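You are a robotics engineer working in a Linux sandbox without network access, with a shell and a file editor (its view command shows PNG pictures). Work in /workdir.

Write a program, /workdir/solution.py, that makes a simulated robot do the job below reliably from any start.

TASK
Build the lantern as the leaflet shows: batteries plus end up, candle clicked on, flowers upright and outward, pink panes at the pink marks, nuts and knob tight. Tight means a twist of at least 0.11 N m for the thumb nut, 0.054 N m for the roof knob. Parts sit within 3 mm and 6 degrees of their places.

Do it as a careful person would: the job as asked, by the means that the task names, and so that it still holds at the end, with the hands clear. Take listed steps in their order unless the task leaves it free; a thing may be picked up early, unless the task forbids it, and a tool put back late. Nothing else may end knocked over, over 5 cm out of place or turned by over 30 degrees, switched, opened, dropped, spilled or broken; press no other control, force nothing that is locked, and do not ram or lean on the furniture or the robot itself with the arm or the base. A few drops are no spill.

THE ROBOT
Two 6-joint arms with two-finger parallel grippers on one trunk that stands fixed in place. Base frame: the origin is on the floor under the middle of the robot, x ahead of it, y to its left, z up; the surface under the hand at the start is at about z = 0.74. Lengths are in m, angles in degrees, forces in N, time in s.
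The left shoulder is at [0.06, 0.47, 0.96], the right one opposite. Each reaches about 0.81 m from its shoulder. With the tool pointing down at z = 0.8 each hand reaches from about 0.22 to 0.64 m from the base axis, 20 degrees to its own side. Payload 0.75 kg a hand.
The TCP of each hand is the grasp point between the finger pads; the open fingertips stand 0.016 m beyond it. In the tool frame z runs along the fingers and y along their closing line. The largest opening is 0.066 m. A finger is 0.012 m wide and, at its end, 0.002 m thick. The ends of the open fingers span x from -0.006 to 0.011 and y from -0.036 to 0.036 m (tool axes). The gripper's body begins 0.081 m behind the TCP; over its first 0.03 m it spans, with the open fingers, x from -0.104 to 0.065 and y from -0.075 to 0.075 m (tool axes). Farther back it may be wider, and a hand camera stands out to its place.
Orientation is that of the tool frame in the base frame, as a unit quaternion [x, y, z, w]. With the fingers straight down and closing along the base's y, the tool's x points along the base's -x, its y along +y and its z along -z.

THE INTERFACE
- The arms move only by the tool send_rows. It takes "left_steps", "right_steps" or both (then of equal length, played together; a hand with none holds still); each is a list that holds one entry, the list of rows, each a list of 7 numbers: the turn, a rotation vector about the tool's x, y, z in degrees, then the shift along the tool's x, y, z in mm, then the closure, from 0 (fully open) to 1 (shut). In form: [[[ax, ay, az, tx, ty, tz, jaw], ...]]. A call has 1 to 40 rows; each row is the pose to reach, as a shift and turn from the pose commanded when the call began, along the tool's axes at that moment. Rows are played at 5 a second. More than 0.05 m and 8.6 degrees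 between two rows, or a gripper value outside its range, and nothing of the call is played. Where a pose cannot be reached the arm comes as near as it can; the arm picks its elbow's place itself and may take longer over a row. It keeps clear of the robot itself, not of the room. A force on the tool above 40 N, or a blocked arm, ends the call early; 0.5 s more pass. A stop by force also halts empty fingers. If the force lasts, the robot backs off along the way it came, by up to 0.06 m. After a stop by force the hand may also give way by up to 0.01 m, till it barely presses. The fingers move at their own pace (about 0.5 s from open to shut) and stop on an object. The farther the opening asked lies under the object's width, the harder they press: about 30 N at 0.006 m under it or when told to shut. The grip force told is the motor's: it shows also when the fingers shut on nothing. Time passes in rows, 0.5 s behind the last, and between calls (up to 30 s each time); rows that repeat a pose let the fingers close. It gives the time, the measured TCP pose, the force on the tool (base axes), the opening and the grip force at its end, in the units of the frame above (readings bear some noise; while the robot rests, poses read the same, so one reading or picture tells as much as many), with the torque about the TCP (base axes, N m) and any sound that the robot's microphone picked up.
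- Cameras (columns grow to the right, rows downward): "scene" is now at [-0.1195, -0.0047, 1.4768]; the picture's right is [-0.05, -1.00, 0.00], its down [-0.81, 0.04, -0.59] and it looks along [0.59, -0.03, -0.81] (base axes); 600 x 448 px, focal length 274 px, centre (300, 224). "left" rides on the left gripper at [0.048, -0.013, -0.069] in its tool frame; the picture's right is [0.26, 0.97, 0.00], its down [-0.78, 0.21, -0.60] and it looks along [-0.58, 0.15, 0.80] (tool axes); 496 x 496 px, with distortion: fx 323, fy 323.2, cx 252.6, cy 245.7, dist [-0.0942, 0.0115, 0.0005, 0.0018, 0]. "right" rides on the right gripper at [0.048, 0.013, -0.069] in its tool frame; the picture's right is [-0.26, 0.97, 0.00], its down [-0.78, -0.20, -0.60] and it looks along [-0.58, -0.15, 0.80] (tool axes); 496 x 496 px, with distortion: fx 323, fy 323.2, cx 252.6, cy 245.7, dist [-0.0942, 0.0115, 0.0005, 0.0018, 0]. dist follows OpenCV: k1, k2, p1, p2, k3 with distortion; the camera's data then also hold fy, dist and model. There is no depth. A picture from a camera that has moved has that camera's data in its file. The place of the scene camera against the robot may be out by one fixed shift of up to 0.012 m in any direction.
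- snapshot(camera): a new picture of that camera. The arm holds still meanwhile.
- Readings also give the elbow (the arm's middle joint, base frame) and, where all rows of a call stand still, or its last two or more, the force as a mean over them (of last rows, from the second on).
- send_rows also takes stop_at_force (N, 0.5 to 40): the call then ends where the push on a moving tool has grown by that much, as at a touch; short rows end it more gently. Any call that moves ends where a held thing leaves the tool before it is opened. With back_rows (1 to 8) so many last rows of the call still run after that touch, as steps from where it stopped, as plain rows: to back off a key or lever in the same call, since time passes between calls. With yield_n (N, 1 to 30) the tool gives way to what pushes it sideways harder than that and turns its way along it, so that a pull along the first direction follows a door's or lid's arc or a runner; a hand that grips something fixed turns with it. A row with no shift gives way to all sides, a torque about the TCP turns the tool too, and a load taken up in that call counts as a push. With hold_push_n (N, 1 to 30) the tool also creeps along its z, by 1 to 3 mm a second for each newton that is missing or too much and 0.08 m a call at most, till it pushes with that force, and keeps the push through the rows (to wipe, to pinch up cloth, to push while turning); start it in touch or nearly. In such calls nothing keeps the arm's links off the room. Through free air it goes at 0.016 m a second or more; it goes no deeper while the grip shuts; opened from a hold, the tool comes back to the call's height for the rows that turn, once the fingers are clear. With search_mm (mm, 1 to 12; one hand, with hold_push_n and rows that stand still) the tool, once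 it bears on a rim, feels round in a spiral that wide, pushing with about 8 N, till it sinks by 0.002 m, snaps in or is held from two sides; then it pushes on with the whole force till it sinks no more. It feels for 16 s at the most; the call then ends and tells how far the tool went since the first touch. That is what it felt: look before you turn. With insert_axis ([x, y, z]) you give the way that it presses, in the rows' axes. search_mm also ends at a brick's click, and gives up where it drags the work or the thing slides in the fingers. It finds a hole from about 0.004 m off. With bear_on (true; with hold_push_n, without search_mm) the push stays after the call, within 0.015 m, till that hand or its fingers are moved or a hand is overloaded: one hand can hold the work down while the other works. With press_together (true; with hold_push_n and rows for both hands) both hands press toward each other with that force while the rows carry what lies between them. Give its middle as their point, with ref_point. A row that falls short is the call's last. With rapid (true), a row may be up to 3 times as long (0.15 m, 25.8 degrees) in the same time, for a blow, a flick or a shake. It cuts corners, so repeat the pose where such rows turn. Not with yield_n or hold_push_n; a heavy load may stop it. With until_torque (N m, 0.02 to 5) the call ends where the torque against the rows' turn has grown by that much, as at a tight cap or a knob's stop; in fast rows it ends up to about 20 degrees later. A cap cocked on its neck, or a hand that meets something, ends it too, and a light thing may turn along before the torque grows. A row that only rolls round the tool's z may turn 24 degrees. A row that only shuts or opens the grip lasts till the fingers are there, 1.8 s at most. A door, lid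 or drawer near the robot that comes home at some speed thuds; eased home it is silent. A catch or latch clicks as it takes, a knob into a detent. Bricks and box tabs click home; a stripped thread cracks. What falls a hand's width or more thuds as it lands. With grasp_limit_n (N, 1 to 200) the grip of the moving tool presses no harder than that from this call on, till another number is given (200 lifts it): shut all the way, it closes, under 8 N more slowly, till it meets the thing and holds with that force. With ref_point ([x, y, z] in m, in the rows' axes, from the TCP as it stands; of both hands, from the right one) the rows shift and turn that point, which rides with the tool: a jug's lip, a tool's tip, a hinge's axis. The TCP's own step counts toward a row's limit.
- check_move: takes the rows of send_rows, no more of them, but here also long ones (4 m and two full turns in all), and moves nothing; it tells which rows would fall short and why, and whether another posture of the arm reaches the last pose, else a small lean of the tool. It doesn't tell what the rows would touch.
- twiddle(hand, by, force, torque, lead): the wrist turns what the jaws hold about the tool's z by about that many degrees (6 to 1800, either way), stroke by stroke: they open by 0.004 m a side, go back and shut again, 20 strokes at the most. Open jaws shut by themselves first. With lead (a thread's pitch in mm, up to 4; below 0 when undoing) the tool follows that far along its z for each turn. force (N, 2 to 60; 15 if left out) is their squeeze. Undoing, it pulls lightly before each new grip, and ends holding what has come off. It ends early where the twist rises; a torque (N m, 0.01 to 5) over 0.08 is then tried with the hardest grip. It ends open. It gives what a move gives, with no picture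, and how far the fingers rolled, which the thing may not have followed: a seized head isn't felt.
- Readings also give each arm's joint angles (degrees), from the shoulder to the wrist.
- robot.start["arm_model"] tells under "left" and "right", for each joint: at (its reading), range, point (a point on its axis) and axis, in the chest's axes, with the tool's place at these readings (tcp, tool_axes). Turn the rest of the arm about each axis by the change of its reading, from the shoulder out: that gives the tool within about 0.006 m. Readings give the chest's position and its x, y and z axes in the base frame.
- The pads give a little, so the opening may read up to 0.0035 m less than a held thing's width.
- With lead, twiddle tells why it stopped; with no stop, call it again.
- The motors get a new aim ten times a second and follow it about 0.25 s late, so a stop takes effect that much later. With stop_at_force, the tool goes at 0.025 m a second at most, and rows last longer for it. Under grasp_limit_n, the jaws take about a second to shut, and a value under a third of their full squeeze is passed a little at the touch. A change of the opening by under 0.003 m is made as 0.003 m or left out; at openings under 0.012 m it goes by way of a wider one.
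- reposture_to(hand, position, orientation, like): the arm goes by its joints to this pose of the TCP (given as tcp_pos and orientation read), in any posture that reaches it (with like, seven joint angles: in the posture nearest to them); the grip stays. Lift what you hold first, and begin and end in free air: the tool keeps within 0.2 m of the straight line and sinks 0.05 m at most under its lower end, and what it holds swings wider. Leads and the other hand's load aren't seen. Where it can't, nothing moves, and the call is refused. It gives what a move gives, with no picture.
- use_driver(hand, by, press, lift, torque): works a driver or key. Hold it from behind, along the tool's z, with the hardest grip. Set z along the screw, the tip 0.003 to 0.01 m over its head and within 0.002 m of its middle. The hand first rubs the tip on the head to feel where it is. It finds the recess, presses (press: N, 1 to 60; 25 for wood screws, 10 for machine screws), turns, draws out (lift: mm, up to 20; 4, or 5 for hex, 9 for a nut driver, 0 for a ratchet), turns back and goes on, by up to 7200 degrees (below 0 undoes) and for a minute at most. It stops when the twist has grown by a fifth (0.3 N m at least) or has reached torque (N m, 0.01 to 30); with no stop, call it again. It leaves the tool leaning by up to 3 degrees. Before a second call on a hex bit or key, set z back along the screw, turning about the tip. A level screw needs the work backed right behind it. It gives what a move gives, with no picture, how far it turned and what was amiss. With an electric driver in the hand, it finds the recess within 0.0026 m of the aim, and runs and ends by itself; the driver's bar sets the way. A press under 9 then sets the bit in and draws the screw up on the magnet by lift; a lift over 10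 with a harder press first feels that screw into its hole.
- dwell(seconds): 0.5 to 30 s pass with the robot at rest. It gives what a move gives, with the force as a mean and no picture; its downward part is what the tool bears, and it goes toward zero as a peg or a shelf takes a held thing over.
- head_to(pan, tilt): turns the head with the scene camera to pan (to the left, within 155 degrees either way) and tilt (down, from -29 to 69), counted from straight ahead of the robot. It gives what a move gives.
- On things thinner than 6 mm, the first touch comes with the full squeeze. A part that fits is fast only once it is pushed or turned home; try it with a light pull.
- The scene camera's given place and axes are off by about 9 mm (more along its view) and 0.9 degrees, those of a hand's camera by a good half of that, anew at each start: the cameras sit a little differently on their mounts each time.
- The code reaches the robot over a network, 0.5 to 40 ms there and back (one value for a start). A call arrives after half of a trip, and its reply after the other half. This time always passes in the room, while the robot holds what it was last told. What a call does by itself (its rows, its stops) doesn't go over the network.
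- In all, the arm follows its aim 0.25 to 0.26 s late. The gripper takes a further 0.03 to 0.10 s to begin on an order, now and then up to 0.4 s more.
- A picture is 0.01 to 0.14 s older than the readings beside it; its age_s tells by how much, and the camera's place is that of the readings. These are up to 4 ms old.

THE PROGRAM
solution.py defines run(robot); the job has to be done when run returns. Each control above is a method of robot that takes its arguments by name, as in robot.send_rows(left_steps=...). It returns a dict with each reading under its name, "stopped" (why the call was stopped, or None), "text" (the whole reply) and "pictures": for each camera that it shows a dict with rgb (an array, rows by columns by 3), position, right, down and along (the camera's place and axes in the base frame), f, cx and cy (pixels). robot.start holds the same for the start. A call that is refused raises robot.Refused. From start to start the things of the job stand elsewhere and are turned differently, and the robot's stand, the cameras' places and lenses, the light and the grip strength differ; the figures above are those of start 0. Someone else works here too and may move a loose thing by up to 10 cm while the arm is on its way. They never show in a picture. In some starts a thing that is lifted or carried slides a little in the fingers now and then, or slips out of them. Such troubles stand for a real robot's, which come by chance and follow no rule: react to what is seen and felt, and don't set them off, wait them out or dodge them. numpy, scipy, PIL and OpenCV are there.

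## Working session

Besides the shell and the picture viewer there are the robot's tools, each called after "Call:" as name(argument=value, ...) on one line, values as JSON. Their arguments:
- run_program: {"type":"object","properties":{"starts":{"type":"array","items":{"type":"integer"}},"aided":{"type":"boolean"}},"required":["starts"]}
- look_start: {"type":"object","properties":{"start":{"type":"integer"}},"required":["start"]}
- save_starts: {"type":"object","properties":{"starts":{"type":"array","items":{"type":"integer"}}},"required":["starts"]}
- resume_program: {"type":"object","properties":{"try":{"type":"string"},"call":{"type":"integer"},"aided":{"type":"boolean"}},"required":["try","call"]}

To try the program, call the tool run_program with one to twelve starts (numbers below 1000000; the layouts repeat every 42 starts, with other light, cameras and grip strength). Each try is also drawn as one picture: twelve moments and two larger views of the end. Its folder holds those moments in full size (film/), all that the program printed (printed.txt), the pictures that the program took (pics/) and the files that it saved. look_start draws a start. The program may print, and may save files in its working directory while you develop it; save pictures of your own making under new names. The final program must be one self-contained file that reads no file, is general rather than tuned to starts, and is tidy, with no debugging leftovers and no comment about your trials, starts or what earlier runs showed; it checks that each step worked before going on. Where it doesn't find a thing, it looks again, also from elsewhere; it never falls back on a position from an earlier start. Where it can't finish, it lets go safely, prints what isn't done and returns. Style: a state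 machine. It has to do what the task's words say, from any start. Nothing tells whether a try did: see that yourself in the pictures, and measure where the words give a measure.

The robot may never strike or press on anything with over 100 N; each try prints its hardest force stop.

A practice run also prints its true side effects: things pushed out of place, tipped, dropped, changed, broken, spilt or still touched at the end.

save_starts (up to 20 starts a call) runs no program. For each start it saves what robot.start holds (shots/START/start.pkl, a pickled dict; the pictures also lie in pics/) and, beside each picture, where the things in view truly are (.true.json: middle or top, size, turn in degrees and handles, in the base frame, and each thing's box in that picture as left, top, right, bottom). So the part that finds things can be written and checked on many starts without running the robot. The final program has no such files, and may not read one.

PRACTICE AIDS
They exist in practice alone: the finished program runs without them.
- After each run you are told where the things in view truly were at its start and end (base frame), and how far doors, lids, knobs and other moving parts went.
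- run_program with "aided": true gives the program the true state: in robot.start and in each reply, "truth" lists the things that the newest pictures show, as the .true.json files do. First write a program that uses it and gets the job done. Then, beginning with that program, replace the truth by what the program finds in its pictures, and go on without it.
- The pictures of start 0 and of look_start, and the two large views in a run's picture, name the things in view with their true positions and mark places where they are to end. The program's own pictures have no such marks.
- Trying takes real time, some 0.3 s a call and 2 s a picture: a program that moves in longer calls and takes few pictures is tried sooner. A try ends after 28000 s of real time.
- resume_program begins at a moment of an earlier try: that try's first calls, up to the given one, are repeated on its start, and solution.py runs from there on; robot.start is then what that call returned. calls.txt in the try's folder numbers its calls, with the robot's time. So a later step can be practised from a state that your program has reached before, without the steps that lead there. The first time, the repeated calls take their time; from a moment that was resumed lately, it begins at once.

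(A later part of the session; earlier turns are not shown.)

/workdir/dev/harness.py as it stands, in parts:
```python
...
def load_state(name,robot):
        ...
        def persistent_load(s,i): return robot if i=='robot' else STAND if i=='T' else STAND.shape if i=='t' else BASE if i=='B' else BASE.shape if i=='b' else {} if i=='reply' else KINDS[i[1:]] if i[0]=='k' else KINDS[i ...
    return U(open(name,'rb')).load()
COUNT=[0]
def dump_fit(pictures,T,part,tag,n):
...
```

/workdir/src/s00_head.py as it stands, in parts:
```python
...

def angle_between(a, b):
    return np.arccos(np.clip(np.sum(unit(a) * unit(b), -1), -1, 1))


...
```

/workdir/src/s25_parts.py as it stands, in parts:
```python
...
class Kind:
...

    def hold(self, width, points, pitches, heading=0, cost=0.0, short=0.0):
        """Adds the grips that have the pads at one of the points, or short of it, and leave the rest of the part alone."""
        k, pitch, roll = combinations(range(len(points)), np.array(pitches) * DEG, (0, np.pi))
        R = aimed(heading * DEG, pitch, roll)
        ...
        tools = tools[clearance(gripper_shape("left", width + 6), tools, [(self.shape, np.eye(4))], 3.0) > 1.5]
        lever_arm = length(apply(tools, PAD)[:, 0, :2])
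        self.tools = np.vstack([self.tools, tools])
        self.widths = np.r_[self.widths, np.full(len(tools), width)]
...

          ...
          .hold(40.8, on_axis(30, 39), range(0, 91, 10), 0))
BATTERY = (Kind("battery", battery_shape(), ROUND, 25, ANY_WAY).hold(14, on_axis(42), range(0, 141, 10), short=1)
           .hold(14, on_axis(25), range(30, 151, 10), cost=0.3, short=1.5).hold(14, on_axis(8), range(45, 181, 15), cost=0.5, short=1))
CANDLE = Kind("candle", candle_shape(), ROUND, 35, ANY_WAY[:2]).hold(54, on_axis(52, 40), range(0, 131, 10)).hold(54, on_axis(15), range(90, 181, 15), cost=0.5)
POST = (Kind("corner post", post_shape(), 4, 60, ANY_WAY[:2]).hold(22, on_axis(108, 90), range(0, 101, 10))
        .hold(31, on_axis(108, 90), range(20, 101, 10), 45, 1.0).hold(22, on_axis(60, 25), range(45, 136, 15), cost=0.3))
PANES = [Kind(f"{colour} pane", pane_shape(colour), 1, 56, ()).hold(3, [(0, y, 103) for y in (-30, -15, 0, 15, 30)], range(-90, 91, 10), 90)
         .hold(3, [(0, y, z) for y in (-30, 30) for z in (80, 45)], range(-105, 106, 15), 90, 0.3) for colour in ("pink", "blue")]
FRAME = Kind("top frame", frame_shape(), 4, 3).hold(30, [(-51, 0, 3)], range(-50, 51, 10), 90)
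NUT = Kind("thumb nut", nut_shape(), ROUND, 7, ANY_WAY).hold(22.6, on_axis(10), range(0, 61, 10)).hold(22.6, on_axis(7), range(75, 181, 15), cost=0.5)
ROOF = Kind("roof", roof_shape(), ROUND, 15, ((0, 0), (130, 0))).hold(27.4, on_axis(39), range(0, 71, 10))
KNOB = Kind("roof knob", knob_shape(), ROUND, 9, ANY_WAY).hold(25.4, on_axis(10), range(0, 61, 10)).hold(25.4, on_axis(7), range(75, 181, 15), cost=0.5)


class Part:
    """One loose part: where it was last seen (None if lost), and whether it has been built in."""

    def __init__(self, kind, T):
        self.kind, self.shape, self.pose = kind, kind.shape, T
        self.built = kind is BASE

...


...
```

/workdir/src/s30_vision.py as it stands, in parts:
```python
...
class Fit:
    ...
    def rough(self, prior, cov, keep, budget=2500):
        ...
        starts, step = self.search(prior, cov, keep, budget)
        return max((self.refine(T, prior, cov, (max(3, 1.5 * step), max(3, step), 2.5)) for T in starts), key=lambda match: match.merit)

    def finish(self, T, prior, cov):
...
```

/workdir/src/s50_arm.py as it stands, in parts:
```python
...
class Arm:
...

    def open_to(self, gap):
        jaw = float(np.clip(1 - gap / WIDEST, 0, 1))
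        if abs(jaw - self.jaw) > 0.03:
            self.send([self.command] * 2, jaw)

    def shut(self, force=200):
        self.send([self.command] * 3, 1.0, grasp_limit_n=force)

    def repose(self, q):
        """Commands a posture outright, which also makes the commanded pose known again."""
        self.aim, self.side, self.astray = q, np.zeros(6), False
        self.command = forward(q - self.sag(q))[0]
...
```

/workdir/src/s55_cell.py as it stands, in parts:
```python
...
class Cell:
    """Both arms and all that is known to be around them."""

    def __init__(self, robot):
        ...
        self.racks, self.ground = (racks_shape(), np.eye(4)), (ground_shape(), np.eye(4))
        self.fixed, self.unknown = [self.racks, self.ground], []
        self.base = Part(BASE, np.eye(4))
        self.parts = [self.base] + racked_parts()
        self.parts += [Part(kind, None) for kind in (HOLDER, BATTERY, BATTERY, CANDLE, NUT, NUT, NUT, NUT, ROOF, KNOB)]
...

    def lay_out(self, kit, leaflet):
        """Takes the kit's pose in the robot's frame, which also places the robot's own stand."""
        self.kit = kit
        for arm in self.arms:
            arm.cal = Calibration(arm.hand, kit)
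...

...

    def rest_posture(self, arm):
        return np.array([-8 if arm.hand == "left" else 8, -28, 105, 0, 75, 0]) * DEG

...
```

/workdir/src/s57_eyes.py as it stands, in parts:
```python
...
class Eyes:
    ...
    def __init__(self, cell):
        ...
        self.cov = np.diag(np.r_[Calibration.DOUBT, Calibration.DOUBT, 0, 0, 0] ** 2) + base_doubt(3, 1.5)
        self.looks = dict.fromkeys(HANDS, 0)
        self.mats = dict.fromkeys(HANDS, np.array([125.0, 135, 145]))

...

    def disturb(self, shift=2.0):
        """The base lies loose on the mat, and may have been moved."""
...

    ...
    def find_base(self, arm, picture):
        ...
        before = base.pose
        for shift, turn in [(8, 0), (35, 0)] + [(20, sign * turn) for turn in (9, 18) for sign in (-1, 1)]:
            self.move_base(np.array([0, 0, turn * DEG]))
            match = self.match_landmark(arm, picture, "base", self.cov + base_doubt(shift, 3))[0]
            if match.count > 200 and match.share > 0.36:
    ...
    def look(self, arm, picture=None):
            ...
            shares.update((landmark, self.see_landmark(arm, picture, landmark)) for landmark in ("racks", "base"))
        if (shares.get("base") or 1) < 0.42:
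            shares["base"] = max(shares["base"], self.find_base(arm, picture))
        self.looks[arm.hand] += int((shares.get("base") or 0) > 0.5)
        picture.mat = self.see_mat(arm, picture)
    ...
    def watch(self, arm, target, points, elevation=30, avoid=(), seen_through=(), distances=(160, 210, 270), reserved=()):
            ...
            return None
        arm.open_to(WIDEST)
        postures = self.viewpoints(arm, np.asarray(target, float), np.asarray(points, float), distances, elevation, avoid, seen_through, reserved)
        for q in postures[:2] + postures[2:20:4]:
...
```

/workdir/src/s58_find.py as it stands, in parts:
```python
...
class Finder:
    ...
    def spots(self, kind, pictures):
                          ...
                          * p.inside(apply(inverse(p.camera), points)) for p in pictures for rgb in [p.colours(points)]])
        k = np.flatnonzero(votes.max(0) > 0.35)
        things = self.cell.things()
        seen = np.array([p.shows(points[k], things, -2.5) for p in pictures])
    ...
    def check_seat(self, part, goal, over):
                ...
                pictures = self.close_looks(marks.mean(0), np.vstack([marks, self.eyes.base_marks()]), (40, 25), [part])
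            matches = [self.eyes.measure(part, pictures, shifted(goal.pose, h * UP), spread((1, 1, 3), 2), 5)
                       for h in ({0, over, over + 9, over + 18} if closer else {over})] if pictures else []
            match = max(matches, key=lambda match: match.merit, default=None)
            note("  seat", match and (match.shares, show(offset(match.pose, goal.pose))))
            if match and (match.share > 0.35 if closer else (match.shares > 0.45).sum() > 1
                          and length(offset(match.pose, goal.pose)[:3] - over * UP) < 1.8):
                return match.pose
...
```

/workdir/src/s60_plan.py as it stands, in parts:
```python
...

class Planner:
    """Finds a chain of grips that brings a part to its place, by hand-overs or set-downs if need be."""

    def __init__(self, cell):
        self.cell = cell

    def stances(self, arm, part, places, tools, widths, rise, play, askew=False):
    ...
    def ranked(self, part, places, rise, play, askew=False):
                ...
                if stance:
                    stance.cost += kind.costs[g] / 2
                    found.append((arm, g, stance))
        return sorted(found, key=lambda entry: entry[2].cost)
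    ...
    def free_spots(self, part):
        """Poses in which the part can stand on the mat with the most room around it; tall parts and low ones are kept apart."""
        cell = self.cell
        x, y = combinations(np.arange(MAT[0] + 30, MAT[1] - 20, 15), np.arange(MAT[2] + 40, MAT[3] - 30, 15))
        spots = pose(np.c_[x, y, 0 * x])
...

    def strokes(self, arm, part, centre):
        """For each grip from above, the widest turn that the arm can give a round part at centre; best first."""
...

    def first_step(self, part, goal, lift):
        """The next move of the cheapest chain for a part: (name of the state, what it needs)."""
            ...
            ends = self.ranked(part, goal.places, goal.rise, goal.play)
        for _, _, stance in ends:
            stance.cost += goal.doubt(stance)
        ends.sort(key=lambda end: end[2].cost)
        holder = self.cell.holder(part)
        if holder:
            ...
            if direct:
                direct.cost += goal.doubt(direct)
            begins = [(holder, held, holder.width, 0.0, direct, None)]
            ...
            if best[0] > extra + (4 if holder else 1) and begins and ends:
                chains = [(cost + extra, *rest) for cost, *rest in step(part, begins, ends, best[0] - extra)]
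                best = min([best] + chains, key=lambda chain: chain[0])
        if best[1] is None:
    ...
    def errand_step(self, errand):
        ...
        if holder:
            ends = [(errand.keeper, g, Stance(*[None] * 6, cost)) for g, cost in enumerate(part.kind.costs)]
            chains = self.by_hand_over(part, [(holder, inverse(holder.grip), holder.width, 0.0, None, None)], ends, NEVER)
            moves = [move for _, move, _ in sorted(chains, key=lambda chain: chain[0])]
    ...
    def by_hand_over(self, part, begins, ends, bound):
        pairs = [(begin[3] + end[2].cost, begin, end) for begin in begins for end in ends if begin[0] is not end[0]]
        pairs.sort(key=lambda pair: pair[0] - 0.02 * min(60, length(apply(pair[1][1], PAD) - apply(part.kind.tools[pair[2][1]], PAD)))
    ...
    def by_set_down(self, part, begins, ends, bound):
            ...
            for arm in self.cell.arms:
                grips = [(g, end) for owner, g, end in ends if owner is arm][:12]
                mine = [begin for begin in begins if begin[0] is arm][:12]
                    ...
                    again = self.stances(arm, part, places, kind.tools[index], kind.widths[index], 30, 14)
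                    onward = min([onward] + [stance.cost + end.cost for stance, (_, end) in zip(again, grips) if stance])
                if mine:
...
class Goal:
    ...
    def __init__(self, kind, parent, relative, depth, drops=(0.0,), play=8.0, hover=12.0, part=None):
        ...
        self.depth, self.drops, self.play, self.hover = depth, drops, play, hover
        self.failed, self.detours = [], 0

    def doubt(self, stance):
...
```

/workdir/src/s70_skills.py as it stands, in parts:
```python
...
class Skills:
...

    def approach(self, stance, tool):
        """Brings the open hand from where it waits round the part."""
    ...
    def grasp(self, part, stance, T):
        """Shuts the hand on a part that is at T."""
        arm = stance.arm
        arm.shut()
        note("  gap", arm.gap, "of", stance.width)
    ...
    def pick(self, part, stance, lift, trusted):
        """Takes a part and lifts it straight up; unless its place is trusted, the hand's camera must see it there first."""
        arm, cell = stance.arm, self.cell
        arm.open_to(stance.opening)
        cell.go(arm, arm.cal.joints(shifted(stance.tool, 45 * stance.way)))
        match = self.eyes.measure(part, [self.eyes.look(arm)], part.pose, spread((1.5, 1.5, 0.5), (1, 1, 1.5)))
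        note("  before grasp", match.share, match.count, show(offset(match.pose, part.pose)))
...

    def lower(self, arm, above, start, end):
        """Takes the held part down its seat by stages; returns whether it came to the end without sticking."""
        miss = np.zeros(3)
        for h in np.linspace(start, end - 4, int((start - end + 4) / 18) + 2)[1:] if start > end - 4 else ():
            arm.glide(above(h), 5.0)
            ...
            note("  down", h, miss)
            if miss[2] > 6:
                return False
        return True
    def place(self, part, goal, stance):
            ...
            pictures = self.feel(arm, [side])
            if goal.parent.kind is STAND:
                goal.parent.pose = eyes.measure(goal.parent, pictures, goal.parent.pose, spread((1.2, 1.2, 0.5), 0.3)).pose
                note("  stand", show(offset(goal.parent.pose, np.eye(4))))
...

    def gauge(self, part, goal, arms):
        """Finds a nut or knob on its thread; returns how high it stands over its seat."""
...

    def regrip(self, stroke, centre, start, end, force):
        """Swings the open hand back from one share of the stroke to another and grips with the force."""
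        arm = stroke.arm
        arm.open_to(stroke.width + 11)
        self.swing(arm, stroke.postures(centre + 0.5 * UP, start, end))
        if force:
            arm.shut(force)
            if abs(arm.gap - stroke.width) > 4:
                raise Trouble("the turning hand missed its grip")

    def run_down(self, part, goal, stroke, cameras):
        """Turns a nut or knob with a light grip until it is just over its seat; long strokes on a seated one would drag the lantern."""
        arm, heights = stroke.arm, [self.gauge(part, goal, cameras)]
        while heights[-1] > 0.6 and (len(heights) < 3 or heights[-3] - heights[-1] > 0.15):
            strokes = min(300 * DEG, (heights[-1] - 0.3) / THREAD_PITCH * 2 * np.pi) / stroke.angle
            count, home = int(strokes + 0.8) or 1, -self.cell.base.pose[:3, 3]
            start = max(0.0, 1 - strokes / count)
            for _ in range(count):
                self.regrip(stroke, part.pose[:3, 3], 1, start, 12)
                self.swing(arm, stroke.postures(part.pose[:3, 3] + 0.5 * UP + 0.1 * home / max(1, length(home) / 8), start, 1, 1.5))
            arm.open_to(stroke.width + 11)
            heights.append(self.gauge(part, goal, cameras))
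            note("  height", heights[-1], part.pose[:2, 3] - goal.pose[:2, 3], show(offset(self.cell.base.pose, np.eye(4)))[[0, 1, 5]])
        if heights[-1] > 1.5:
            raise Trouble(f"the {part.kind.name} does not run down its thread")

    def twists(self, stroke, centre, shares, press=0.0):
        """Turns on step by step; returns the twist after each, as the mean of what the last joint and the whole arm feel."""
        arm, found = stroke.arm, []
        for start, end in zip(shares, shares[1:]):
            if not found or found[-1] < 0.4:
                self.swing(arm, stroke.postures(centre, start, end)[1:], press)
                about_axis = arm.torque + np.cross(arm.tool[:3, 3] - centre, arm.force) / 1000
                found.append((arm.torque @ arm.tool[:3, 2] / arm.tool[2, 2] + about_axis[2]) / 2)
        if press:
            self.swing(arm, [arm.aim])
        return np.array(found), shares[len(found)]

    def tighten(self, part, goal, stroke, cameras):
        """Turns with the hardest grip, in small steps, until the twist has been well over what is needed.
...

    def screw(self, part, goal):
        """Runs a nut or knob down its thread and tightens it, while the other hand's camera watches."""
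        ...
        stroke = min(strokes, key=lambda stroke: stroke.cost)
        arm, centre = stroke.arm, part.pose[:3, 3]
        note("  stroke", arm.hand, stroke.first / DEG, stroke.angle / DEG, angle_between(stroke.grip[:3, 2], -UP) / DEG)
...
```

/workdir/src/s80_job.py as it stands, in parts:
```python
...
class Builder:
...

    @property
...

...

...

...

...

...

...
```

```bash
cd /workdir/runs; grep -n -E "^\[14[0-9][0-9]\]" -A3 043_start73/printed.txt | cut -c1-170 | sed -n 1,75p; grep -B12 -A3 -E "seated \[.* 3\.7" 04[23]_start*/printed.txt | cut -c1-200 | head -30; cd 043_start73; python - <<'EOF'
import cv2,glob,numpy as np
fs=sorted(glob.glob('fit15*'))
cv2.imwrite('/workdir/v/a.png',np.hstack([cv2.imread(f) for f in fs[:2]]))
EOF
```

```text
530:[1405] plan roof
531-  chain 0.24 place left 0.0
532:[1405] place roof
533-  in hand [0.44 0.48] [-0.09 -0.25  0.52  0.05  0.01  0.05]  [{'r': 76, 'b': 77}, {'r': 86, 'b': 63}] [  8.14   2.46 -11.03]
534-  hover miss [-0.66 -0.03  1.41] [0. 0. 0.]
535-  entered [-0.01 -1.89 -0.57]
--
538:[1420] verify roof
539-  seat (array([0.66, 0.72]), array([ 0.09, -0.6 , -0.26, -0.06,  0.1 ,  0.  ]))
540-  seated [ 0.09 -0.6  -0.26 -0.06  0.1   0.  ] base [  7.95   3.04 -10.42]
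541:[1422] advance roof
542:[1422] choose 
543-  time 4692 cpu 127
544:[1422] inspect roof knob
545-  seen [ -61. -299.    9.] [('knob', 60, 93, 2, 0), ('knob', 63, 93, 2, 2), (' nut', 34, 97, 1, 0), ('knob', 32, 88, 1, 179)]
546:[1430] plan roof knob
547-  chain 1.84 place right 6.4
548:[1430] pick roof knob
549-  before grasp 0.0 96 [ 0.15  0.12 -0.   -0.01  0.01  0.  ]
550:[1434] inspect roof knob
551-  seen [ -62. -300.    9.] [('knob', 6, 0, 0, 89), (' nut', 6, 0, 0, 89), ('knob', 4, 0, 0, 90), (' nut', 5, 0, 0, 90)]
552-Trouble: the roof knob is not where it was
553:[1441] recover roof knob
554:[1441] search roof knob
555-  seen [ -28. -260.    6.] [('knob', 59, 94, 3, 0), (' nut', 41, 99, 2, 0), (' nut', 27, 98, 1, 179), (' nut', 27, 91, 1, 90)]
556-  searched 2 4 []
557:[1449] choose roof knob
558-  time 4729 cpu 132
559:[1449] inspect roof knob
560-  seen [ -28. -258.    9.] [('knob', 61, 96, 2, 0), ('knob', 61, 95, 2, 2), ('knob', 47, 94, 2, 179), (' nut', 33, 100, 1, 0)]
561:[1455] plan roof knob
562-  chain 1.74 place right 6.4
563:[1455] pick roof knob
564-  before grasp 0.88 95 [-0.5  -0.07 -0.07 -0.23  0.03  0.  ]
565-  approach miss [-1.44  0.61 -1.1 ]
566-  gap 24.2 of 25.4
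--
568:[1464] plan roof knob
569-  chain 0.69 place right 6.4
570:[1464] place roof knob
571-   !! call 1466 stopped: stopped in row 23 (right hand): the held thing left the tool; the commanded pose is now the measured one
572-Trouble: the roof knob slipped out of the fingers
573:[1466] recover roof knob
574:[1466] verify roof knob
575-  seat (array([], dtype=float64), array([0., 0., 6., 0., 0., 0.]))
576-  seat (array([0.11, 0.3 ]), array([ 0.48,  0.33, -3.25,  1.88, -0.2 ,  0.  ]))
577-Trouble: the roof knob is not in its place
578:[1475] recover roof knob
579:[1475] search roof knob
580-  seen [-244.   36.   -5.] [(' nut', 49, 4, 1, 90), ('knob', 46, 7, 1, 89), (' nut', 49, 4, 1, 90), (' nut', 46, 0, 1, 89)]
581-  seen [-244.   56.   -5.] [('knob', 46, 4, 1, 89), (' nut', 47, 0, 1, 90), ('knob', 44, 0, 1, 90), ('knob', 44, 0, 1, 89)]
582-  seen [-148.   32.   20.] [('knob', 38, 5, 1, 0), (' nut', 37, 5, 1, 179), ('knob', 36, 5, 1, 90), ('knob', 35, 6, 1, 179)]
--
585:[1494] choose roof knob
586-  time 4798 cpu 142
587:[1494] inspect roof knob
588-  seen [ -20. -276.   13.] [('knob', 55, 98, 2, 89), ('knob', 55, 98, 2, 89), ('knob', 55, 98, 2, 89), ('knob', 45, 92, 2, 90)]
589-[1500] plan roof knob
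590-Trouble: found no way to bring the roof knob to its place
042_start3/printed.txt-  hover miss [ 0.57 -0.07  2.32] [ 0.08 -0.95  0.  ]
042_start3/printed.txt-  entered [-0.38 -0.33 -8.04]
042_start3/printed.txt-  down 114.3 [-0.22  0.36 -0.33]
042_start3/printed.txt-  down 97.4 [-0.38 -0.18  0.79]
042_start3/printed.txt-  down 80.5 [-0.44 -0.43  0.76]
042_start3/printed.txt-  down 63.6 [ 0.16  0.22 -0.68]
042_start3/printed.txt-  down 46.7 [ 0.29 -0.29 -0.05]
042_start3/printed.txt-  down 29.8 [-0.32  0.48  0.22]
042_start3/printed.txt-  down 12.9 [-0.53  0.53 -1.09]
042_start3/printed.txt-  down -4.0 [ 0.46 -1.18  0.81]
042_start3/printed.txt-[279] verify corner post
042_start3/printed.txt-  seat (array([0.99, 0.77]), array([0.43, 0.51, 1.28, 0.25, 0.03, 0.81]))
042_start3/printed.txt:  seated [0.48 0.45 1.28 0.25 0.03 0.87] base [2.63 3.98 3.76]
042_start3/printed.txt-[281] advance corner post
042_start3/printed.txt-[281] choose 
042_start3/printed.txt-  time 523 cpu 45
--
042_start31/printed.txt-  gap 29.9 of 30.0
042_start31/printed.txt-  in hand [0.68] [-0.2   0.13 -0.42  0.27 -0.18 -0.29] wide [{'r': None, 'b': 64}] [ 0.41 -0.19 -0.03]
042_start31/printed.txt-[626] plan top frame
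042_start31/printed.txt-  chain 0.32 place left
042_start31/printed.txt-[626] place top frame
042_start31/printed.txt-  in hand [0.72 0.73] [-0.57  0.24  0.56 -0.26 -0.2   0.32] wide [{'r': None, 'b': None}, {'r': None, 'b': 66}] [ 0.44 -0.14 -0.03]
042_start31/printed.txt-  hover miss [-0.01 -0.03 -2.73] [ 0.36 -1.04  0.  ]
042_start31/printed.txt-  entered [-0.45 -0.75 -5.13]
042_start31/printed.txt-  down -4.0 [ 1.16 -1.14  4.55]
042_start31/printed.txt-[643] verify top frame
042_start31/printed.txt-  seat (array([0.7 , 0.74]), array([-0.1 , -1.09,  3.87, -0.05,  3.33,  0.12]))
042_start31/printed.txt-  seat (array([0.81, 0.75]), array([ 0.15, -0.49,  3.7 ,  0.07,  3.17,  0.22]))
042_start31/printed.txt:  seated [ 0.14 -1.02  3.7   0.07  3.17  0.18] base [0.45 0.38 0.02]
```

View /workdir/v/a.png

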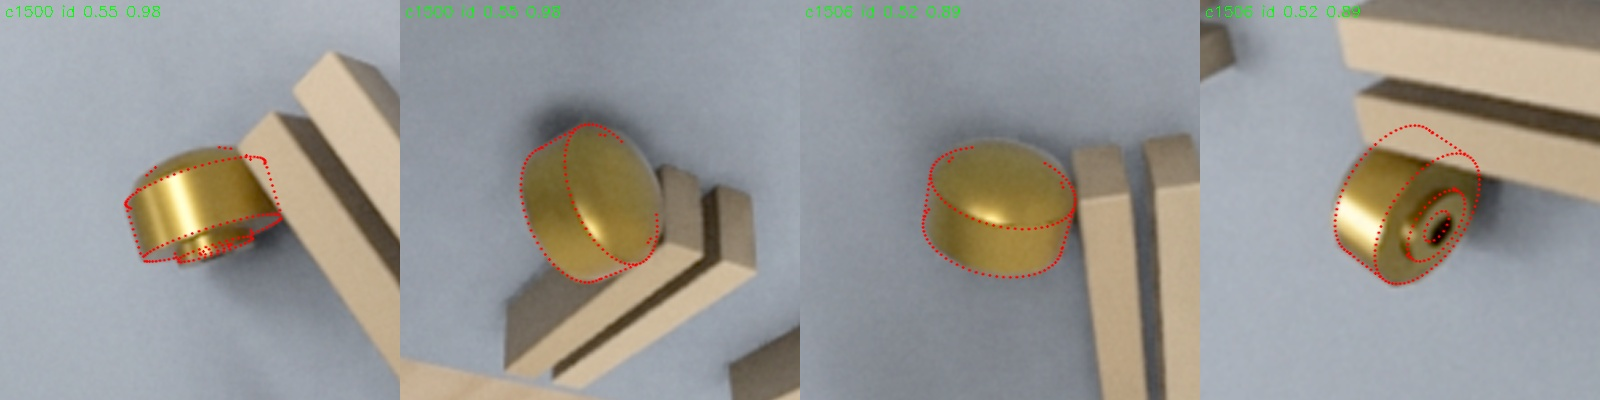

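```bash
cd /workdir/runs; grep -l "left the tool" */printed.txt | tr '\n' ' '; echo; grep -h -B3 -A1 "left the tool" 0[34]*/printed.txt | grep -v "in hand\|chain" | cut -c1-120; cd ../dev; cat > slips.py <<'EOF'
from harness import *
import os
for d in sorted(glob.glob('/workdir/runs/04*')):
    if not os.path.exists(d+'/log.pkl'): continue
    log=pickle.load(open(d+'/log.pkl','rb'))
    for i,(n,name,r,k) in enumerate(log):
        if r.get('stopped') and 'left the tool' in r['stopped']:
            h='left' if 'left_steps' in k else 'right'
            print(d[-12:],n,[(m[0],np.round(np.array(m[2][h+'_tcp_pos'])*1e3).tolist(),round(m[2]['t'],1),round(m[2][h+'_finger_gap']*1e3)) for m in log[i-3:i+1]], [l for l in r['text'].split('\n') if 'heard' in l])
EOF
python slips.py
```

```text
028_start4/printed.txt 038_start22/printed.txt 038_start7/printed.txt 042_start24/printed.txt 042_start31/printed.txt 043_start45/printed.txt 043_start51/printed.txt 043_start73/printed.txt 
  press 20 [ 0.08 -0.98 -1.56] [-6.7 -9.1 29.1]
  press 25 [-1.78 -2.72 -8.84] [-2.3 -4.1 29. ]
  press 30 [ -2.41  -8.33 -23.9 ] [ 3.9  3.5 25.5]
   !! call 201 stopped: stopped in row 3 (right hand): the held thing left the tool; the commanded pose is now the measu
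Trouble: the candle slipped out of the fingers
--
  before grasp 0.86 174 [ 0.15 -0.05 -0.06  0.36 -0.09 -0.39]
  approach miss [ 0.29  1.25 -0.41]
  gap 21.1 of 22.0
   !! call 345 stopped: stopped in row 7 (left hand): the held thing left the tool; the commanded pose is now the measur
Trouble: the corner post slipped out of the fingers
--
  before grasp 0.69 285 [ 0.11  0.07  0.    0.12 -0.05  0.  ]
  approach miss [-0.67 -0.16 -1.42]
  gap 26.6 of 27.4
   !! call 1407 stopped: stopped in row 7 (right hand): the held thing left the tool; the commanded pose is now the meas
Trouble: the roof slipped out of the fingers
--
  height 0.66 [-0.48  0.55] [ 5.65 -5.22  0.01]
  height 0.35 [-0.42  0.36] [ 4.84 -5.31  0.27]
  height 0.19 [-0.33  0.26] [ 3.29 -5.96  1.13]
   !! call 1382 stopped: stopped in row 18 (right hand): the held thing left the tool; the commanded pose is now the mea
Trouble: the turning hand was stopped
--
[339] plan corner post
[339] place corner post
   !! call 341 stopped: stopped in row 4 (left hand): the held thing left the tool; the commanded pose is now the measur
Trouble: the corner post slipped out of the fingers
--
  before grasp 0.93 142 [ 0.4   0.18 -0.03  0.04  0.03  0.81]
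  approach miss [-0.24  0.51 -1.19]
  gap 21.0 of 22.0
   !! call 505 stopped: stopped in row 9 (left hand): the held thing left the tool; the commanded pose is now the measur
Trouble: the corner post slipped out of the fingers
--
[1464] plan roof knob
[1464] place roof knob
   !! call 1466 stopped: stopped in row 23 (right hand): the held thing left the tool; the commanded pose is now the mea
Trouble: the roof knob slipped out of the fingers
/042_start24 1407 [(1404, [298.0, -11.0, 809.0], 2580.5, 42), (1405, [305.0, -12.0, 797.0], 2582.2, 42), (1406, [306.0, -10.0, 798.0], 2583.6, 27), (1407, [306.0, -11.0, 830.0], 2585.8, 0)] []
/042_start31 1382 [(1377, [390.0, -108.0, 911.0], 2512.1, 34), (1380, [384.0, -107.0, 911.0], 2517.8, 34), (1381, [384.0, -106.0, 911.0], 2520.0, 22), (1382, [397.0, -108.0, 914.0], 2524.5, 0)] []
/043_start45 341 [(336, [576.0, 151.0, 856.0], 551.1, 36), (337, [577.0, 151.0, 857.0], 552.4, 21), (338, [576.0, 152.0, 887.0], 554.8, 21), (341, [539.0, 157.0, 894.0], 557.1, 0)] []
/043_start51 505 [(502, [571.0, 265.0, 862.0], 852.3, 36), (503, [583.0, 265.0, 858.0], 854.0, 36), (504, [584.0, 265.0, 858.0], 855.4, 21), (505, [584.0, 265.0, 891.0], 858.1, 0)] []
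/043_start73 1466 [(1461, [395.0, -315.0, 765.0], 2518.2, 39), (1462, [395.0, -314.0, 765.0], 2519.5, 24), (1463, [396.0, -314.0, 798.0], 2521.8, 24), (1466, [425.0, -245.0, 867.0], 2527.9, 0)] []
```

```bash
cd /workdir/runs; python - <<'EOF'
import re,glob,collections,numpy as np
D=collections.defaultdict(list); E=collections.defaultdict(list)
for f in sorted(glob.glob('043_start*/printed.txt')+glob.glob('042_start*/printed.txt')):
    if 'start54' in f or 'start47' in f: continue
    st=k=None
    for l in open(f):
        m=re.match(r'\[\d+\] (\w+) (.*)',l)
        if m: st,k=m.groups()
        if l.startswith('  in hand'):
            D[st]+= [int(x) for x in re.findall(r"'b': (\d+)",l)]
        if l.startswith('  down -4'): E[k].append(float(l[l.find('[')+1:l.find(']')].split()[2]))
np.set_printoptions(precision=1,suppress=True,linewidth=220)
for k,v in D.items(): print(k,len(v),np.sort(v)[:25])
for k,v in E.items(): print(k,np.sort(v))
EOF
cat ../dev/ed.py; cp -r ../src ../dev/src_bak3
```

```text
pick 69 [32 33 40 46 49 50 51 51 52 52 53 55 55 57 57 57 58 58 58 59 60 61 62 62 62]
place 327 [46 51 52 52 53 53 54 54 54 55 55 55 55 56 56 56 57 57 57 57 57 57 57 57 58]
hand_over 33 [40 40 47 56 56 60 60 62 63 65 66 66 66 66 67 68 68 68 68 69 69 70 70 72 74]
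recover 2 [58 60]
set_down 4 [58 70 77 80]
battery holder [-0.1  0.1  0.1  0.2  0.2  0.2  0.2  0.2  0.4  0.4]
candle [0.3 0.3 0.4 0.6 0.6 0.7 0.8 0.8 0.8 1.1 6.6]
corner post [0.2 0.2 0.3 0.3 0.3 0.4 0.4 0.4 0.4 0.5 0.6 0.6 0.7 0.7 0.7 0.7 0.7 0.7 0.7 0.8 0.8 0.8 0.8 0.8 0.8 0.9 0.9 1.  1.2 1.2 1.3 1.4 1.4 1.4 1.5 1.8 4.4]
top frame [-0.1 -0.1  0.   0.2  0.3  0.6  0.7  1.8  4.5  5.9  7. ]
roof [-0.5 -0.1 -0.1  0.1  0.4]
pink pane [0.3]
blue pane [0.4]
def sub(f,a,b):
    f='/workdir/src/'+f; s=open(f).read(); assert s.count(a)==1,(f,a,s.count(a)); open(f,'w').write(s.replace(a,b))
def between(f,a,z,b):
    f='/workdir/src/'+f; s=open(f).read(); i=s.index(a); j=s.index(z,i); open(f,'w').write(s[:i]+b+s[j:])
```

```bash
cd /workdir/dev; cat > p1.py <<'EOF'
from ed import *
# small helpers
sub('s00_head.py','def angle_between(a, b):','''def at_most(v, size):
    return v / max(1.0, length(v) / size)


def angle_between(a, b):''')
# axial grips
sub('s25_parts.py','''    def hold(self, width, points, pitches, heading=0, cost=0.0, short=0.0):''','''    def hold(self, width, points, pitches, heading=0, cost=0.0, short=0.0, roll=0):''')
sub('s25_parts.py','''np.array(pitches) * DEG, (0, np.pi))''','''np.array(pitches) * DEG, np.array([roll, roll + 180]) * DEG)''')
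sub('s25_parts.py','''        lever_arm = length(apply(tools, PAD)[:, 0, :2])
''','''        lever_arm = length(apply(tools, PAD)[:, 0, :2])
''')
between('s25_parts.py','BATTERY = (Kind(','class Part:','''BATTERY = (Kind("battery", battery_shape(), ROUND, 25, ANY_WAY).hold(14, on_axis(42), range(0, 141, 10), short=1)
           .hold(14, on_axis(25), range(30, 151, 10), cost=0.3, short=1.5).hold(14, on_axis(8), range(45, 181, 15), cost=0.5, short=1)
           .hold(49, on_axis(24.5), [90], cost=6, short=1, roll=90))
CANDLE = (Kind("candle", candle_shape(), ROUND, 35, ANY_WAY[:2]).hold(54, on_axis(52, 40), range(0, 131, 10))
          .hold(54, on_axis(15), range(90, 181, 15), cost=0.5))
POST = (Kind("corner post", post_shape(), 4, 60, ANY_WAY[:2]).hold(22, on_axis(108, 90), range(0, 101, 10))
        .hold(31, on_axis(108, 90), range(20, 101, 10), 45, 1.0).hold(22, on_axis(60, 25), range(45, 136, 15), cost=0.3))
PANES = [Kind(f"{colour} pane", pane_shape(colour), 1, 56, ())
         .hold(3, [(0, y, 103) for y in (-30, -15, 0, 15, 30)], range(-90, 91, 10), 90)
         .hold(3, [(0, y, z) for y in (-30, 30) for z in (80, 45)], range(-105, 106, 15), 90, 0.3) for colour in ("pink", "blue")]
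FRAME = Kind("top frame", frame_shape(), 4, 3).hold(30, [(-51, 0, 3)], range(-50, 51, 10), 90)
NUT = (Kind("thumb nut", nut_shape(), ROUND, 7, ANY_WAY).hold(22.6, on_axis(10), range(0, 61, 10))
       .hold(22.6, on_axis(7), range(75, 181, 15), cost=0.5).hold(12, on_axis(6), [90], cost=4, short=1, roll=90))
ROOF = Kind("roof", roof_shape(), ROUND, 15, ((0, 0), (130, 0))).hold(27.4, on_axis(39), range(0, 71, 10))
KNOB = (Kind("roof knob", knob_shape(), ROUND, 9, ANY_WAY).hold(25.4, on_axis(10), range(0, 61, 10))
        .hold(25.4, on_axis(7), range(75, 181, 15), cost=0.5).hold(17.5, on_axis(8.75), [90], cost=4, roll=90))


''')
# fit: always try the prior too
sub('s30_vision.py','''        return max((self.refine(T, prior, cov, (max(3, 1.5 * step), max(3, step), 2.5)) for T in starts), key=lambda match: match.merit)
''','''        starts = [(T, step) for T in starts] + [(prior, 1.0)] * (keep > 1)
        return max((self.refine(T, prior, cov, (max(3, 1.5 * far), max(3, far), 2.5)) for T, far in starts), key=lambda match: match.merit)
''')
# fingers
between('s50_arm.py','    def open_to(self, gap):','    def shut(','''    def open_to(self, gap):
        """Sets the fingers' opening; if they meet something on their way apart, they give way to it."""
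        jaw = float(np.clip(1 - gap / WIDEST, 0, 1))
        if abs(jaw - self.jaw) > 0.03:
            self.send([self.command] * 2, jaw)
            if self.gap < gap - 10:
                self.send([self.command] * 4, jaw)
            if self.gap < gap - 10:
                self.send([self.command] * 2, 1 - max(self.gap - 1, 0) / WIDEST)

''')
sub('s55_cell.py','''    def rest_posture(self, arm):''','''    def open_hand(self, arm, gap):
        """Sets the opening of an empty hand, which first withdraws if the fingers have no room for that."""
        things = self.things() + self.burden(arm.partner)
        shapes = [gripper_shape(arm.hand, between) for between in np.linspace(arm.gap, gap, 4)[1:]]
        if abs(gap - arm.gap) > 3 and min(clearance(shape, arm.tool, things)[0] for shape in shapes) < 8:
            self.park(arm)
        arm.open_to(gap)

    def rest_posture(self, arm):''')
sub('s55_cell.py','''        self.base = Part(BASE, np.eye(4))
''','''        self.base, self.home = Part(BASE, np.eye(4)), np.zeros(3)
''')
sub('s55_cell.py','''    """Both arms and all that is known to be around them."""''','''    """Both arms and all that is known to be around them; home is where the lantern is kept while it is built."""''')
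sub('s57_eyes.py','        arm.open_to(WIDEST)\n','        self.cell.open_hand(arm, WIDEST)\n')
sub('s57_eyes.py','''        self.looks = dict.fromkeys(HANDS, 0)
''','''        self.looks, self.misses = dict.fromkeys(HANDS, 0), 0
''')
sub('s57_eyes.py','''    def disturb(self, shift=2.0):''','''    @property
    def base_lost(self):
        """Whether the last pictures that should have shown the base did not."""
        return self.misses > 1

    def disturb(self, shift=2.0):''')
between('s57_eyes.py','        for shift, turn in [(8, 0), (35, 0)]','            match = self.match_landmark(arm, picture, "base", self.cov + base_doubt(shift, 3))','''        tries = [(8, 0, 0, 0), (35, 0, 0, 0)] + [(20, 0, 0, turn) for turn in (-9, 9, -18, 18)]
        tries += [(25, *move) for move in itertools.product((0, -70, 70), (0, -70, 70), (0, -15, 15, -30, 30))] * self.base_lost
        for shift, x, y, turn in tries:
            self.move_base(np.array([x, y, turn * DEG]))
''')
sub('s57_eyes.py','''        if (shares.get("base") or 1) < 0.42:
            shares["base"] = max(shares["base"], self.find_base(arm, picture))
''','''        if shares.get("base") is not None:
            if shares["base"] < 0.42:
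                shares["base"] = max(shares["base"], self.find_base(arm, picture))
            self.misses = 0 if shares["base"] > 0.42 else self.misses + int(shares["base"] < 0.25)
''')
# finder
sub('s58_find.py','''        k = np.flatnonzero(votes.max(0) > 0.35)
''','''        k = np.flatnonzero((votes.max(0) > 0.35) & clear_of(points + (18, 0, 0), self.cell.leaflet))
''')
sub('s55_cell.py','''        self.fixed, self.unknown = [self.racks, self.ground], []''','''        self.fixed, self.leaflet, self.unknown = [self.racks, self.ground], [], []''')
sub('s55_cell.py','''        self.kit = kit
''','''        self.kit, self.leaflet = kit, leaflet
''')
between('s58_find.py','            matches = [self.eyes.measure(part, pictures, shifted(goal.pose, h * UP), spread((1, 1, 3), 2), 5)','            match = max(matches','''            heights = np.arange(-2, over + (20 if closer else 6), 2.5) if pictures else ()
            matches = [self.eyes.measure(part, pictures, shifted(goal.pose, h * UP), spread(1, 2), 2) for h in heights]
''')
sub('s58_find.py','- over * UP) < 1.8):','- over * UP) < 2.2):')
EOF
python p1.py; cd ../src; python -c "
from s80_job import *
for k in (BATTERY,NUT,KNOB): print(k.name,len(k.tools),k.widths[-3:]); print(k.tools[-1].round(2))"; grep -n "self.fixed\b\|cell.fixed" *.py
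```

```text
battery 78 [14. 49. 49.]
[[  0.    0.    1.  -10.5]
 [  1.   -0.    0.   -3.3]
 [  0.    1.   -0.   24.5]
 [  0.    0.    0.    1. ]]
thumb nut 32 [22.6 12.  12. ]
[[  0.    0.    1.  -10.5]
 [  1.   -0.    0.   -3.3]
 [  0.    1.   -0.    6. ]
 [  0.    0.    0.    1. ]]
roof knob 28 [25.4 17.5 17.5]
[[ 0.    0.    1.   -9.5 ]
 [ 1.   -0.    0.   -3.3 ]
 [ 0.    1.   -0.    8.75]
 [ 0.    0.    0.    1.  ]]
s55_cell.py:14:        self.fixed, self.leaflet, self.unknown = [self.racks, self.ground], [], []
s55_cell.py:28:        self.fixed += [(surroundings, np.eye(4))] + leaflet
s55_cell.py:51:        return self.fixed + [(p.shape, p.pose) for p in self.parts if p.pose is not None and p not in held and p not in without]
s80_job.py:203:            return self.calibrate if len(cell.fixed) > 2 else self.locate_kit
```

```bash
cd /workdir/dev; cat > p2.py <<'EOF'
from ed import *
P='s60_plan.py'; S='s70_skills.py'; J='s80_job.py'
sub(P,'''class Planner:
    """Finds a chain of grips that brings a part to its place, by hand-overs or set-downs if need be."""

    def __init__(self, cell):
        self.cell = cell
''','''def doubt(stance, failed):
    """The extra cost of a stance that is much like those that have failed."""
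    return sum(4 * np.exp(-length(offset(stance.tool, other.tool) * np.repeat([1 / 30, 1 / (15 * DEG)], 3)) ** 2) for other in failed)


class Planner:
    """Finds a chain of grips that brings a part to its place, by hand-overs or set-downs if need be."""

    def __init__(self, cell):
        self.cell, self.failed = cell, []
''')
sub(P,'''                    stance.cost += kind.costs[g] / 2
''','''                    stance.cost += kind.costs[g] / 2 + doubt(stance, self.failed)
''')
sub(P,'''        for _, _, stance in ends:
            stance.cost += goal.doubt(stance)
        ends.sort(key=lambda end: end[2].cost)
''','')
sub(P,'direct.cost += goal.doubt(direct)','direct.cost += doubt(direct, self.failed)')
between(P,'''        self.failed, self.detours = [], 0
''','''    @property
    def drop(self):''','''        self.tried, self.detours = False, 0

''')
# by_hand_over takes plain costs
sub(P,'''            ends = [(errand.keeper, g, Stance(*[None] * 6, cost)) for g, cost in enumerate(part.kind.costs)]
''','''            ends = [(errand.keeper, g, cost) for g, cost in enumerate(part.kind.costs)]
''')
sub(P,'''                chains = [(cost + extra, *rest) for cost, *rest in step(part, begins, ends, best[0] - extra)]
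''','''                costs = [(arm, g, stance.cost) for arm, g, stance in ends]
                chains = [(cost + extra, *rest) for cost, *rest in step(part, begins, costs, best[0] - extra)]
''')
sub(P,'begin[3] + end[2].cost, begin, end)','begin[3] + end[2], begin, end)')
sub(P,'''[stance.cost + end.cost for stance, (_, end) in zip(again, grips) if stance]''','''[stance.cost + cost for stance, (_, cost) in zip(again, grips) if stance]''')
sub(P,'''grips = [(g, end) for owner, g, end in ends if owner is arm][:12]''','''grips = [(g, cost) for owner, g, cost in ends if owner is arm][:12]''')
between(P,'    def strokes(self, arm, part, centre):','    def first_step(','''    def stroke(self, part, centre):
        """The best of the widest turns that the arms can give a round part at centre by grips from above, or None."""
        kind, n, step, found = part.kind, 48, 7.5 * DEG, []
        things = self.cell.things([part])
        for arm, (tool, width) in itertools.product(self.cell.arms, zip(kind.tools, kind.widths)):
            pitch = angle_between(tool[:3, 2], -UP)
            T = pose(centre, rot_z(np.arange(n) * step)) @ tool
            q = arm.cal.joints(T)
            room = np.minimum(joint_room(q), joint_room(arm.cal.joints(shifted(T, 14 * UP))))
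            k = np.flatnonzero(room > 3 * DEG)
            if pitch > 65 * DEG or not len(k):
                continue
            free = np.zeros(n, bool)
            free[k] = np.minimum(clearance(gripper_shape(arm.hand, width + 11), T[k], things, 5.0) + 8,
                                 clearance(FOREARM_SHAPE, arm.cal.forearm(q[k]), things, 12.0)) > 9
            joined = free & np.roll(free, -1) & (np.abs(q - np.roll(q, -1, 0)).max(1) < 20 * DEG)
            runs = [next((m for m in range(20) if not joined[(first + m) % n]), 20) for first in range(n)]
            first = max(range(n), key=lambda i: (runs[i], room[np.arange(i, i + runs[i] + 1) % n].min()))
            if runs[first] > 3:
                found.append(Stroke(arm, tool, width, (first + runs[first]) * step, runs[first] * step, 20 / runs[first] + 0.5 * pitch))
        return min(found, key=lambda stroke: stroke.cost, default=None)

    def nearer_home(self):
        """A free place for the lantern up to 30 mm toward the middle of both arms' reach, if there is one."""
        cell = self.cell
        shoulders = np.mean([arm.cal.shoulder[:3, 3] for arm in cell.arms], 0)
        toward = at_most((shoulders + (380, 0, 0)) * (1, 1, 0), 30)
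        things = [thing for thing in cell.things([part for part in cell.parts if part.built]) if thing is not cell.ground]
        places = [share * toward for share in (1, 0.7, 0.4)]
        return next((place for place in places if clearance(BASE.shape, pose(place), things)[0] > 12), cell.home)

''')
# skills
sub(S,'''        arm.open_to(stance.opening)
        cell.go(arm, arm.cal.joints(shifted(stance.tool, 45 * stance.way)))
''','''        self.reach_for(stance)
''')
sub(S,'''        arm, cell = stance.arm, self.cell
        self.reach_for''','''        arm = stance.arm
        self.reach_for''')
sub(S,'''    def approach(self, stance, tool):''','''    def reach_for(self, stance):
        """Brings the open hand to where it waits in front of a part."""
        self.cell.open_hand(stance.arm, stance.opening)
        self.cell.go(stance.arm, stance.arm.cal.joints(shifted(stance.tool, 45 * stance.way)))

    def approach(self, stance, tool):''')
sub(S,'''    def lower(self, arm, above, start, end):
        """Takes the held part down its seat by stages; returns whether it came to the end without sticking."""
        miss = np.zeros(3)
''','''    def lower(self, arm, above, start, end):
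        """Takes the held part down its seat by stages; returns whether it came to the end without sticking."""
''')
sub(S,'''            if miss[2] > 6:
''','''            if miss[2] > (3.2 if h < 0 and arm.held.kind is not CANDLE else 6):
''')
sub(S,'''            if goal.parent.kind is STAND:
                goal.parent.pose''','''            if eyes.base_lost:
                raise Trouble("the base is not where it was")
            if goal.parent.kind is STAND:
                goal.parent.pose''')
sub(S,'''    def gauge(self, part, goal, arms):''','''    def slide(self, stance, home):
        """Draws the lantern over the mat to a place, by a grip on its frame."""
        arm, eyes, before = stance.arm, self.eyes, self.cell.base.pose
        self.reach_for(stance)
        eyes.look(arm)
        self.approach(stance, self.cell.base.pose @ inverse(before) @ stance.tool)
        arm.shut()
        held = inverse(arm.tool) @ self.cell.base.pose
        arm.glide(pose(home) @ inverse(held), 3.0, partly=True)
        arm.relax()
        eyes.move_base(offset(arm.tool @ held, self.cell.base.pose)[[0, 1, 5]])
        eyes.disturb(4.0)
        self.withdraw(arm)
        eyes.look(arm)
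        note("  slid", home, show(offset(self.cell.base.pose, np.eye(4)))[[0, 1, 5]])

    def gauge(self, part, goal, arms):''')
between(S,'    def regrip(self','    def twists(','''    def regrip(self, stroke, centre, start, end, force):
        """Swings the open hand back from one share of the stroke to another and grips with the force.

        Returns how far the open hand came to rest beside its aim.
        """
        arm = stroke.arm
        arm.open_to(stroke.width + 11)
        self.swing(arm, stroke.postures(centre + 0.5 * UP, start, end))
        miss = arm.miss(stroke.tools(centre, start, end)[-1], PAD) * (1, 1, 0)
        if force:
            arm.shut(force)
            if abs(arm.gap - stroke.width) > 4:
                raise Trouble("the turning hand missed its grip")
        return miss

    def run_down(self, part, goal, stroke, cameras):
        """Turns a nut or knob with a light grip until it is just over its seat; long strokes on a seated one would drag the lantern.

        The swinging hand also makes the lantern creep, so it pulls against the creep that has been seen, and toward home.
        """
        arm, heights = stroke.arm, [self.gauge(part, goal, cameras)]
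        aside, pull, turn = np.zeros(3), np.zeros(3), 150 * DEG
        while heights[-1] > 0.6 and (len(heights) < 4 or heights[-4] - heights[-1] > 0.25):
            strokes = min(turn, (heights[-1] - 0.3) / THREAD_PITCH * 2 * np.pi) / stroke.angle
            count, centre = int(strokes + 0.8) or 1, part.pose[:3, 3]
            start = max(0.0, 1 - strokes / count)
            for _ in range(count):
                aside = at_most(aside - 0.5 * (self.regrip(stroke, centre + aside, 1, start, 12) + aside), 4)
                self.swing(arm, stroke.postures(centre + pull + 0.5 * UP, start, 1, 1.5))
            arm.open_to(stroke.width + 11)
            heights.append(self.gauge(part, goal, cameras))
            creep, homeward = ((v * (1, 1, 0)) for v in (part.pose[:3, 3] - centre, self.cell.home - self.cell.base.pose[:3, 3]))
            pull = at_most(0.9 * pull - 0.7 * creep + at_most(0.2 * (homeward - at_most(homeward, 5)), 1.5), 8)
            turn = (300 if length(creep) < 3 else 150) * DEG
            note("  height", heights[-1], "creep", creep[:2], "pull", pull[:2], "aside", aside[:2], show(offset(self.cell.base.pose, np.eye(4)))[[0, 1, 5]])
        if heights[-1] > 1.5:
            raise Trouble(f"the {part.kind.name} does not run down its thread")

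''')
sub(S,'''            if not found or found[-1] < 0.4:
''','''            if not found or (found[-1] < 0.4 and min(([0] + found)[-3:]) < 0.23):
''')
between(S,'''    def screw(self, part, goal):''','''        arm, centre = stroke.arm, part.pose[:3, 3]''','''    def screw(self, part, goal, stroke):
        """Runs a nut or knob down its thread and tightens it, while the other hand's camera watches."""
        cell = self.cell
''')
sub(S,'''        arm.open_to(stroke.width + 11)
        cell.go(arm, arm.cal.joints(shifted(tool, 14 * UP''','''        cell.open_hand(arm, stroke.width + 11)
        cell.go(arm, arm.cal.joints(shifted(tool, 14 * UP''')
sub(S,'''        cell = self.cell
        arm, centre = stroke.arm, part.pose[:3, 3]''','''        cell, arm, centre = self.cell, stroke.arm, part.pose[:3, 3]''')
# builder
sub(J,'''        """The parts that would do for the next goal and whose place is known."""
        return [part for part in self.cell.loose(self.goal.kind) if part.pose is not None and self.goal.part in (None, part)]
''','''        """The parts that would do for the next goal and whose place is known; one that is stuck in the seat must go first."""
        parts = [part for part in self.cell.loose(self.goal.kind) if part.pose is not None and self.goal.part in (None, part)]
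        return [part for part in parts if self.over_seat(part.pose[:3, 3], 8)] or parts
''')
sub(J,'''        self.trusted = not self.skills.pick(self.part, self.move, self.lift() + 2, self.trusted)
''','''        self.planner.failed.append(self.move)
        self.trusted = not self.skills.pick(self.part, self.move, self.lift() + 2, self.trusted)
        self.planner.failed.pop()
''')
sub(J,'''        self.goal.failed.append(self.move.tool)
''','''        self.planner.failed.append(self.move)
        self.goal.tried = True
''')
sub(J,'miss[2] > (8.5 if threaded else 2.8)','miss[2] > (8.5 if threaded else 3.0)')
between(J,'''    def screw(self):''','''    def advance(self):''','''    def screw(self):
        """Tightens the nut or knob; a lantern that stands too far off for good strokes is first drawn nearer."""
        cell, goal = self.cell, self.goal
        stroke, astray = self.planner.stroke(self.part, goal.pose[:3, 3]), offset(cell.base.pose, pose(cell.home))
        cramped = not stroke or stroke.angle < 55 * DEG
        if goal.kind is NUT and goal.detours < 2 and (cramped or length(astray[:2]) > 22 or abs(astray[5]) > 14 * DEG):
            goal.detours += 1
            cell.home = self.planner.nearer_home() if cramped else cell.home
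            return self.slide
        if not stroke:
            raise Trouble(f"found no way to turn the {self.part.kind.name}")
        self.skills.screw(self.part, goal, stroke)
        return self.advance

    def slide(self):
        frame = next(part for part in self.cell.parts if part.kind is FRAME)
        for _, _, stance in self.planner.takes(frame, 0.0)[:1]:
            self.skills.slide(stance, self.cell.home)
        return self.screw

''')
sub(J,'''        self.part, self.passed_over, self.troubles, self.regrips = None, [], 0, 0
''','''        self.part, self.passed_over, self.planner.failed, self.troubles, self.regrips = None, [], [], 0, 0
''')
sub(J,'''        if cell.holder(part):
            self.skills.feel(cell.holder(part))''','''        if self.eyes.base_lost:
            self.finder.watch(60 * UP, ring(0, 0, DECK, 130, 16), 70, [], distances=(300,))
        if cell.holder(part):
            self.skills.feel(cell.holder(part))''')
sub(J,'isinstance(self.goal, Goal) and self.goal.failed','isinstance(self.goal, Goal) and self.goal.tried')
sub(J,'if len(cell.fixed) > 2 else','if cell.leaflet else')
EOF
python p2.py; python build.py; grep -n "goal.failed\|\.doubt(\|strokes(" ../src/*.py
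```

```text
undefined set()
unused []
unread attrs []
2732 lines; longest 148 ; over 140: 6
```

```bash
cd /workdir/dev; python - <<'EOF'
s=open('harness.py').read()
s=s.replace("    return U(open(name,'rb')).load()\n","""    o=U(open(name,'rb')).load()
    e=o.eyes if isinstance(o,Builder) else o[0] if isinstance(o,tuple) and isinstance(o[0],Eyes) else None
    if e and not hasattr(e,'misses'):
        e.misses=0; e.cell.home=np.zeros(3); e.cell.leaflet=e.cell.fixed[3:]
        if isinstance(o,Builder):
            o.planner.failed=[]
            for g in o.goals: g.tried=False
    return o
""")
open('harness.py','w').write(s)
EOF
cat > t1.py <<'EOF'
from plantest import *
B=load_state(f'{rundir("043_start73")}/ck1500.pkl',None); B.cell.robot=Rb(); B.cell.robot.n=0
B.choose=lambda:B.plan; B.choose.__name__='choose'
t=time.time(); print([(a.hand,g,round(s.cost,1)) for a,g,s in B.planner.takes(B.part)][:5]); print(simulate(B),time.time()-t)
for run,ck in (('043_start83',761),('043_start45',973)):
    B=load_state(f'{rundir(run)}/ck{ck}.pkl',None)
    st=B.screw(); print(st.__name__,B.cell.home,np.mean([a.cal.shoulder[:3,3] for a in B.cell.arms],0))
    fr=next(p for p in B.cell.parts if p.kind is FRAME)
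    print([(a.hand,g,round(s.cost,1),s.tool[:3,3]) for a,g,s in B.planner.takes(fr,0.)][:3])
    B.eyes.move_base(offset(pose(B.cell.home),B.cell.base.pose)[[0,1,5]]); s=B.planner.stroke(B.part,B.goal.pose[:3,3]); print(s.arm.hand,s.angle/DEG)
EOF
python t1.py
```

```text
[('right', 27, np.float64(2.6)), ('right', 26, np.float64(2.6))]
['knob:9.6Rh'] 1.906409740447998
slide [0. 0. 0.] [-471.35   51.98  209.99]
[('right', 15, np.float64(0.5), array([-51.4 ,  -1.61, 148.  ])), ('right', 0, np.float64(0.5), array([ -4.79, -49.83, 148.  ])), ('right', 1, np.float64(0.6), array([ -8.82, -49.76, 145.18]))]
right 37.49999999999999
slide [0. 0. 0.] [-466.89   51.16  209.32]
[('right', 0, np.float64(0.7), array([ 19.91, -26.38, 148.  ])), ('right', 15, np.float64(0.8), array([-24.71,  23.69, 148.  ])), ('right', 1, np.float64(0.9), array([ 15.88, -26.15, 145.18]))]
left 45.0
```

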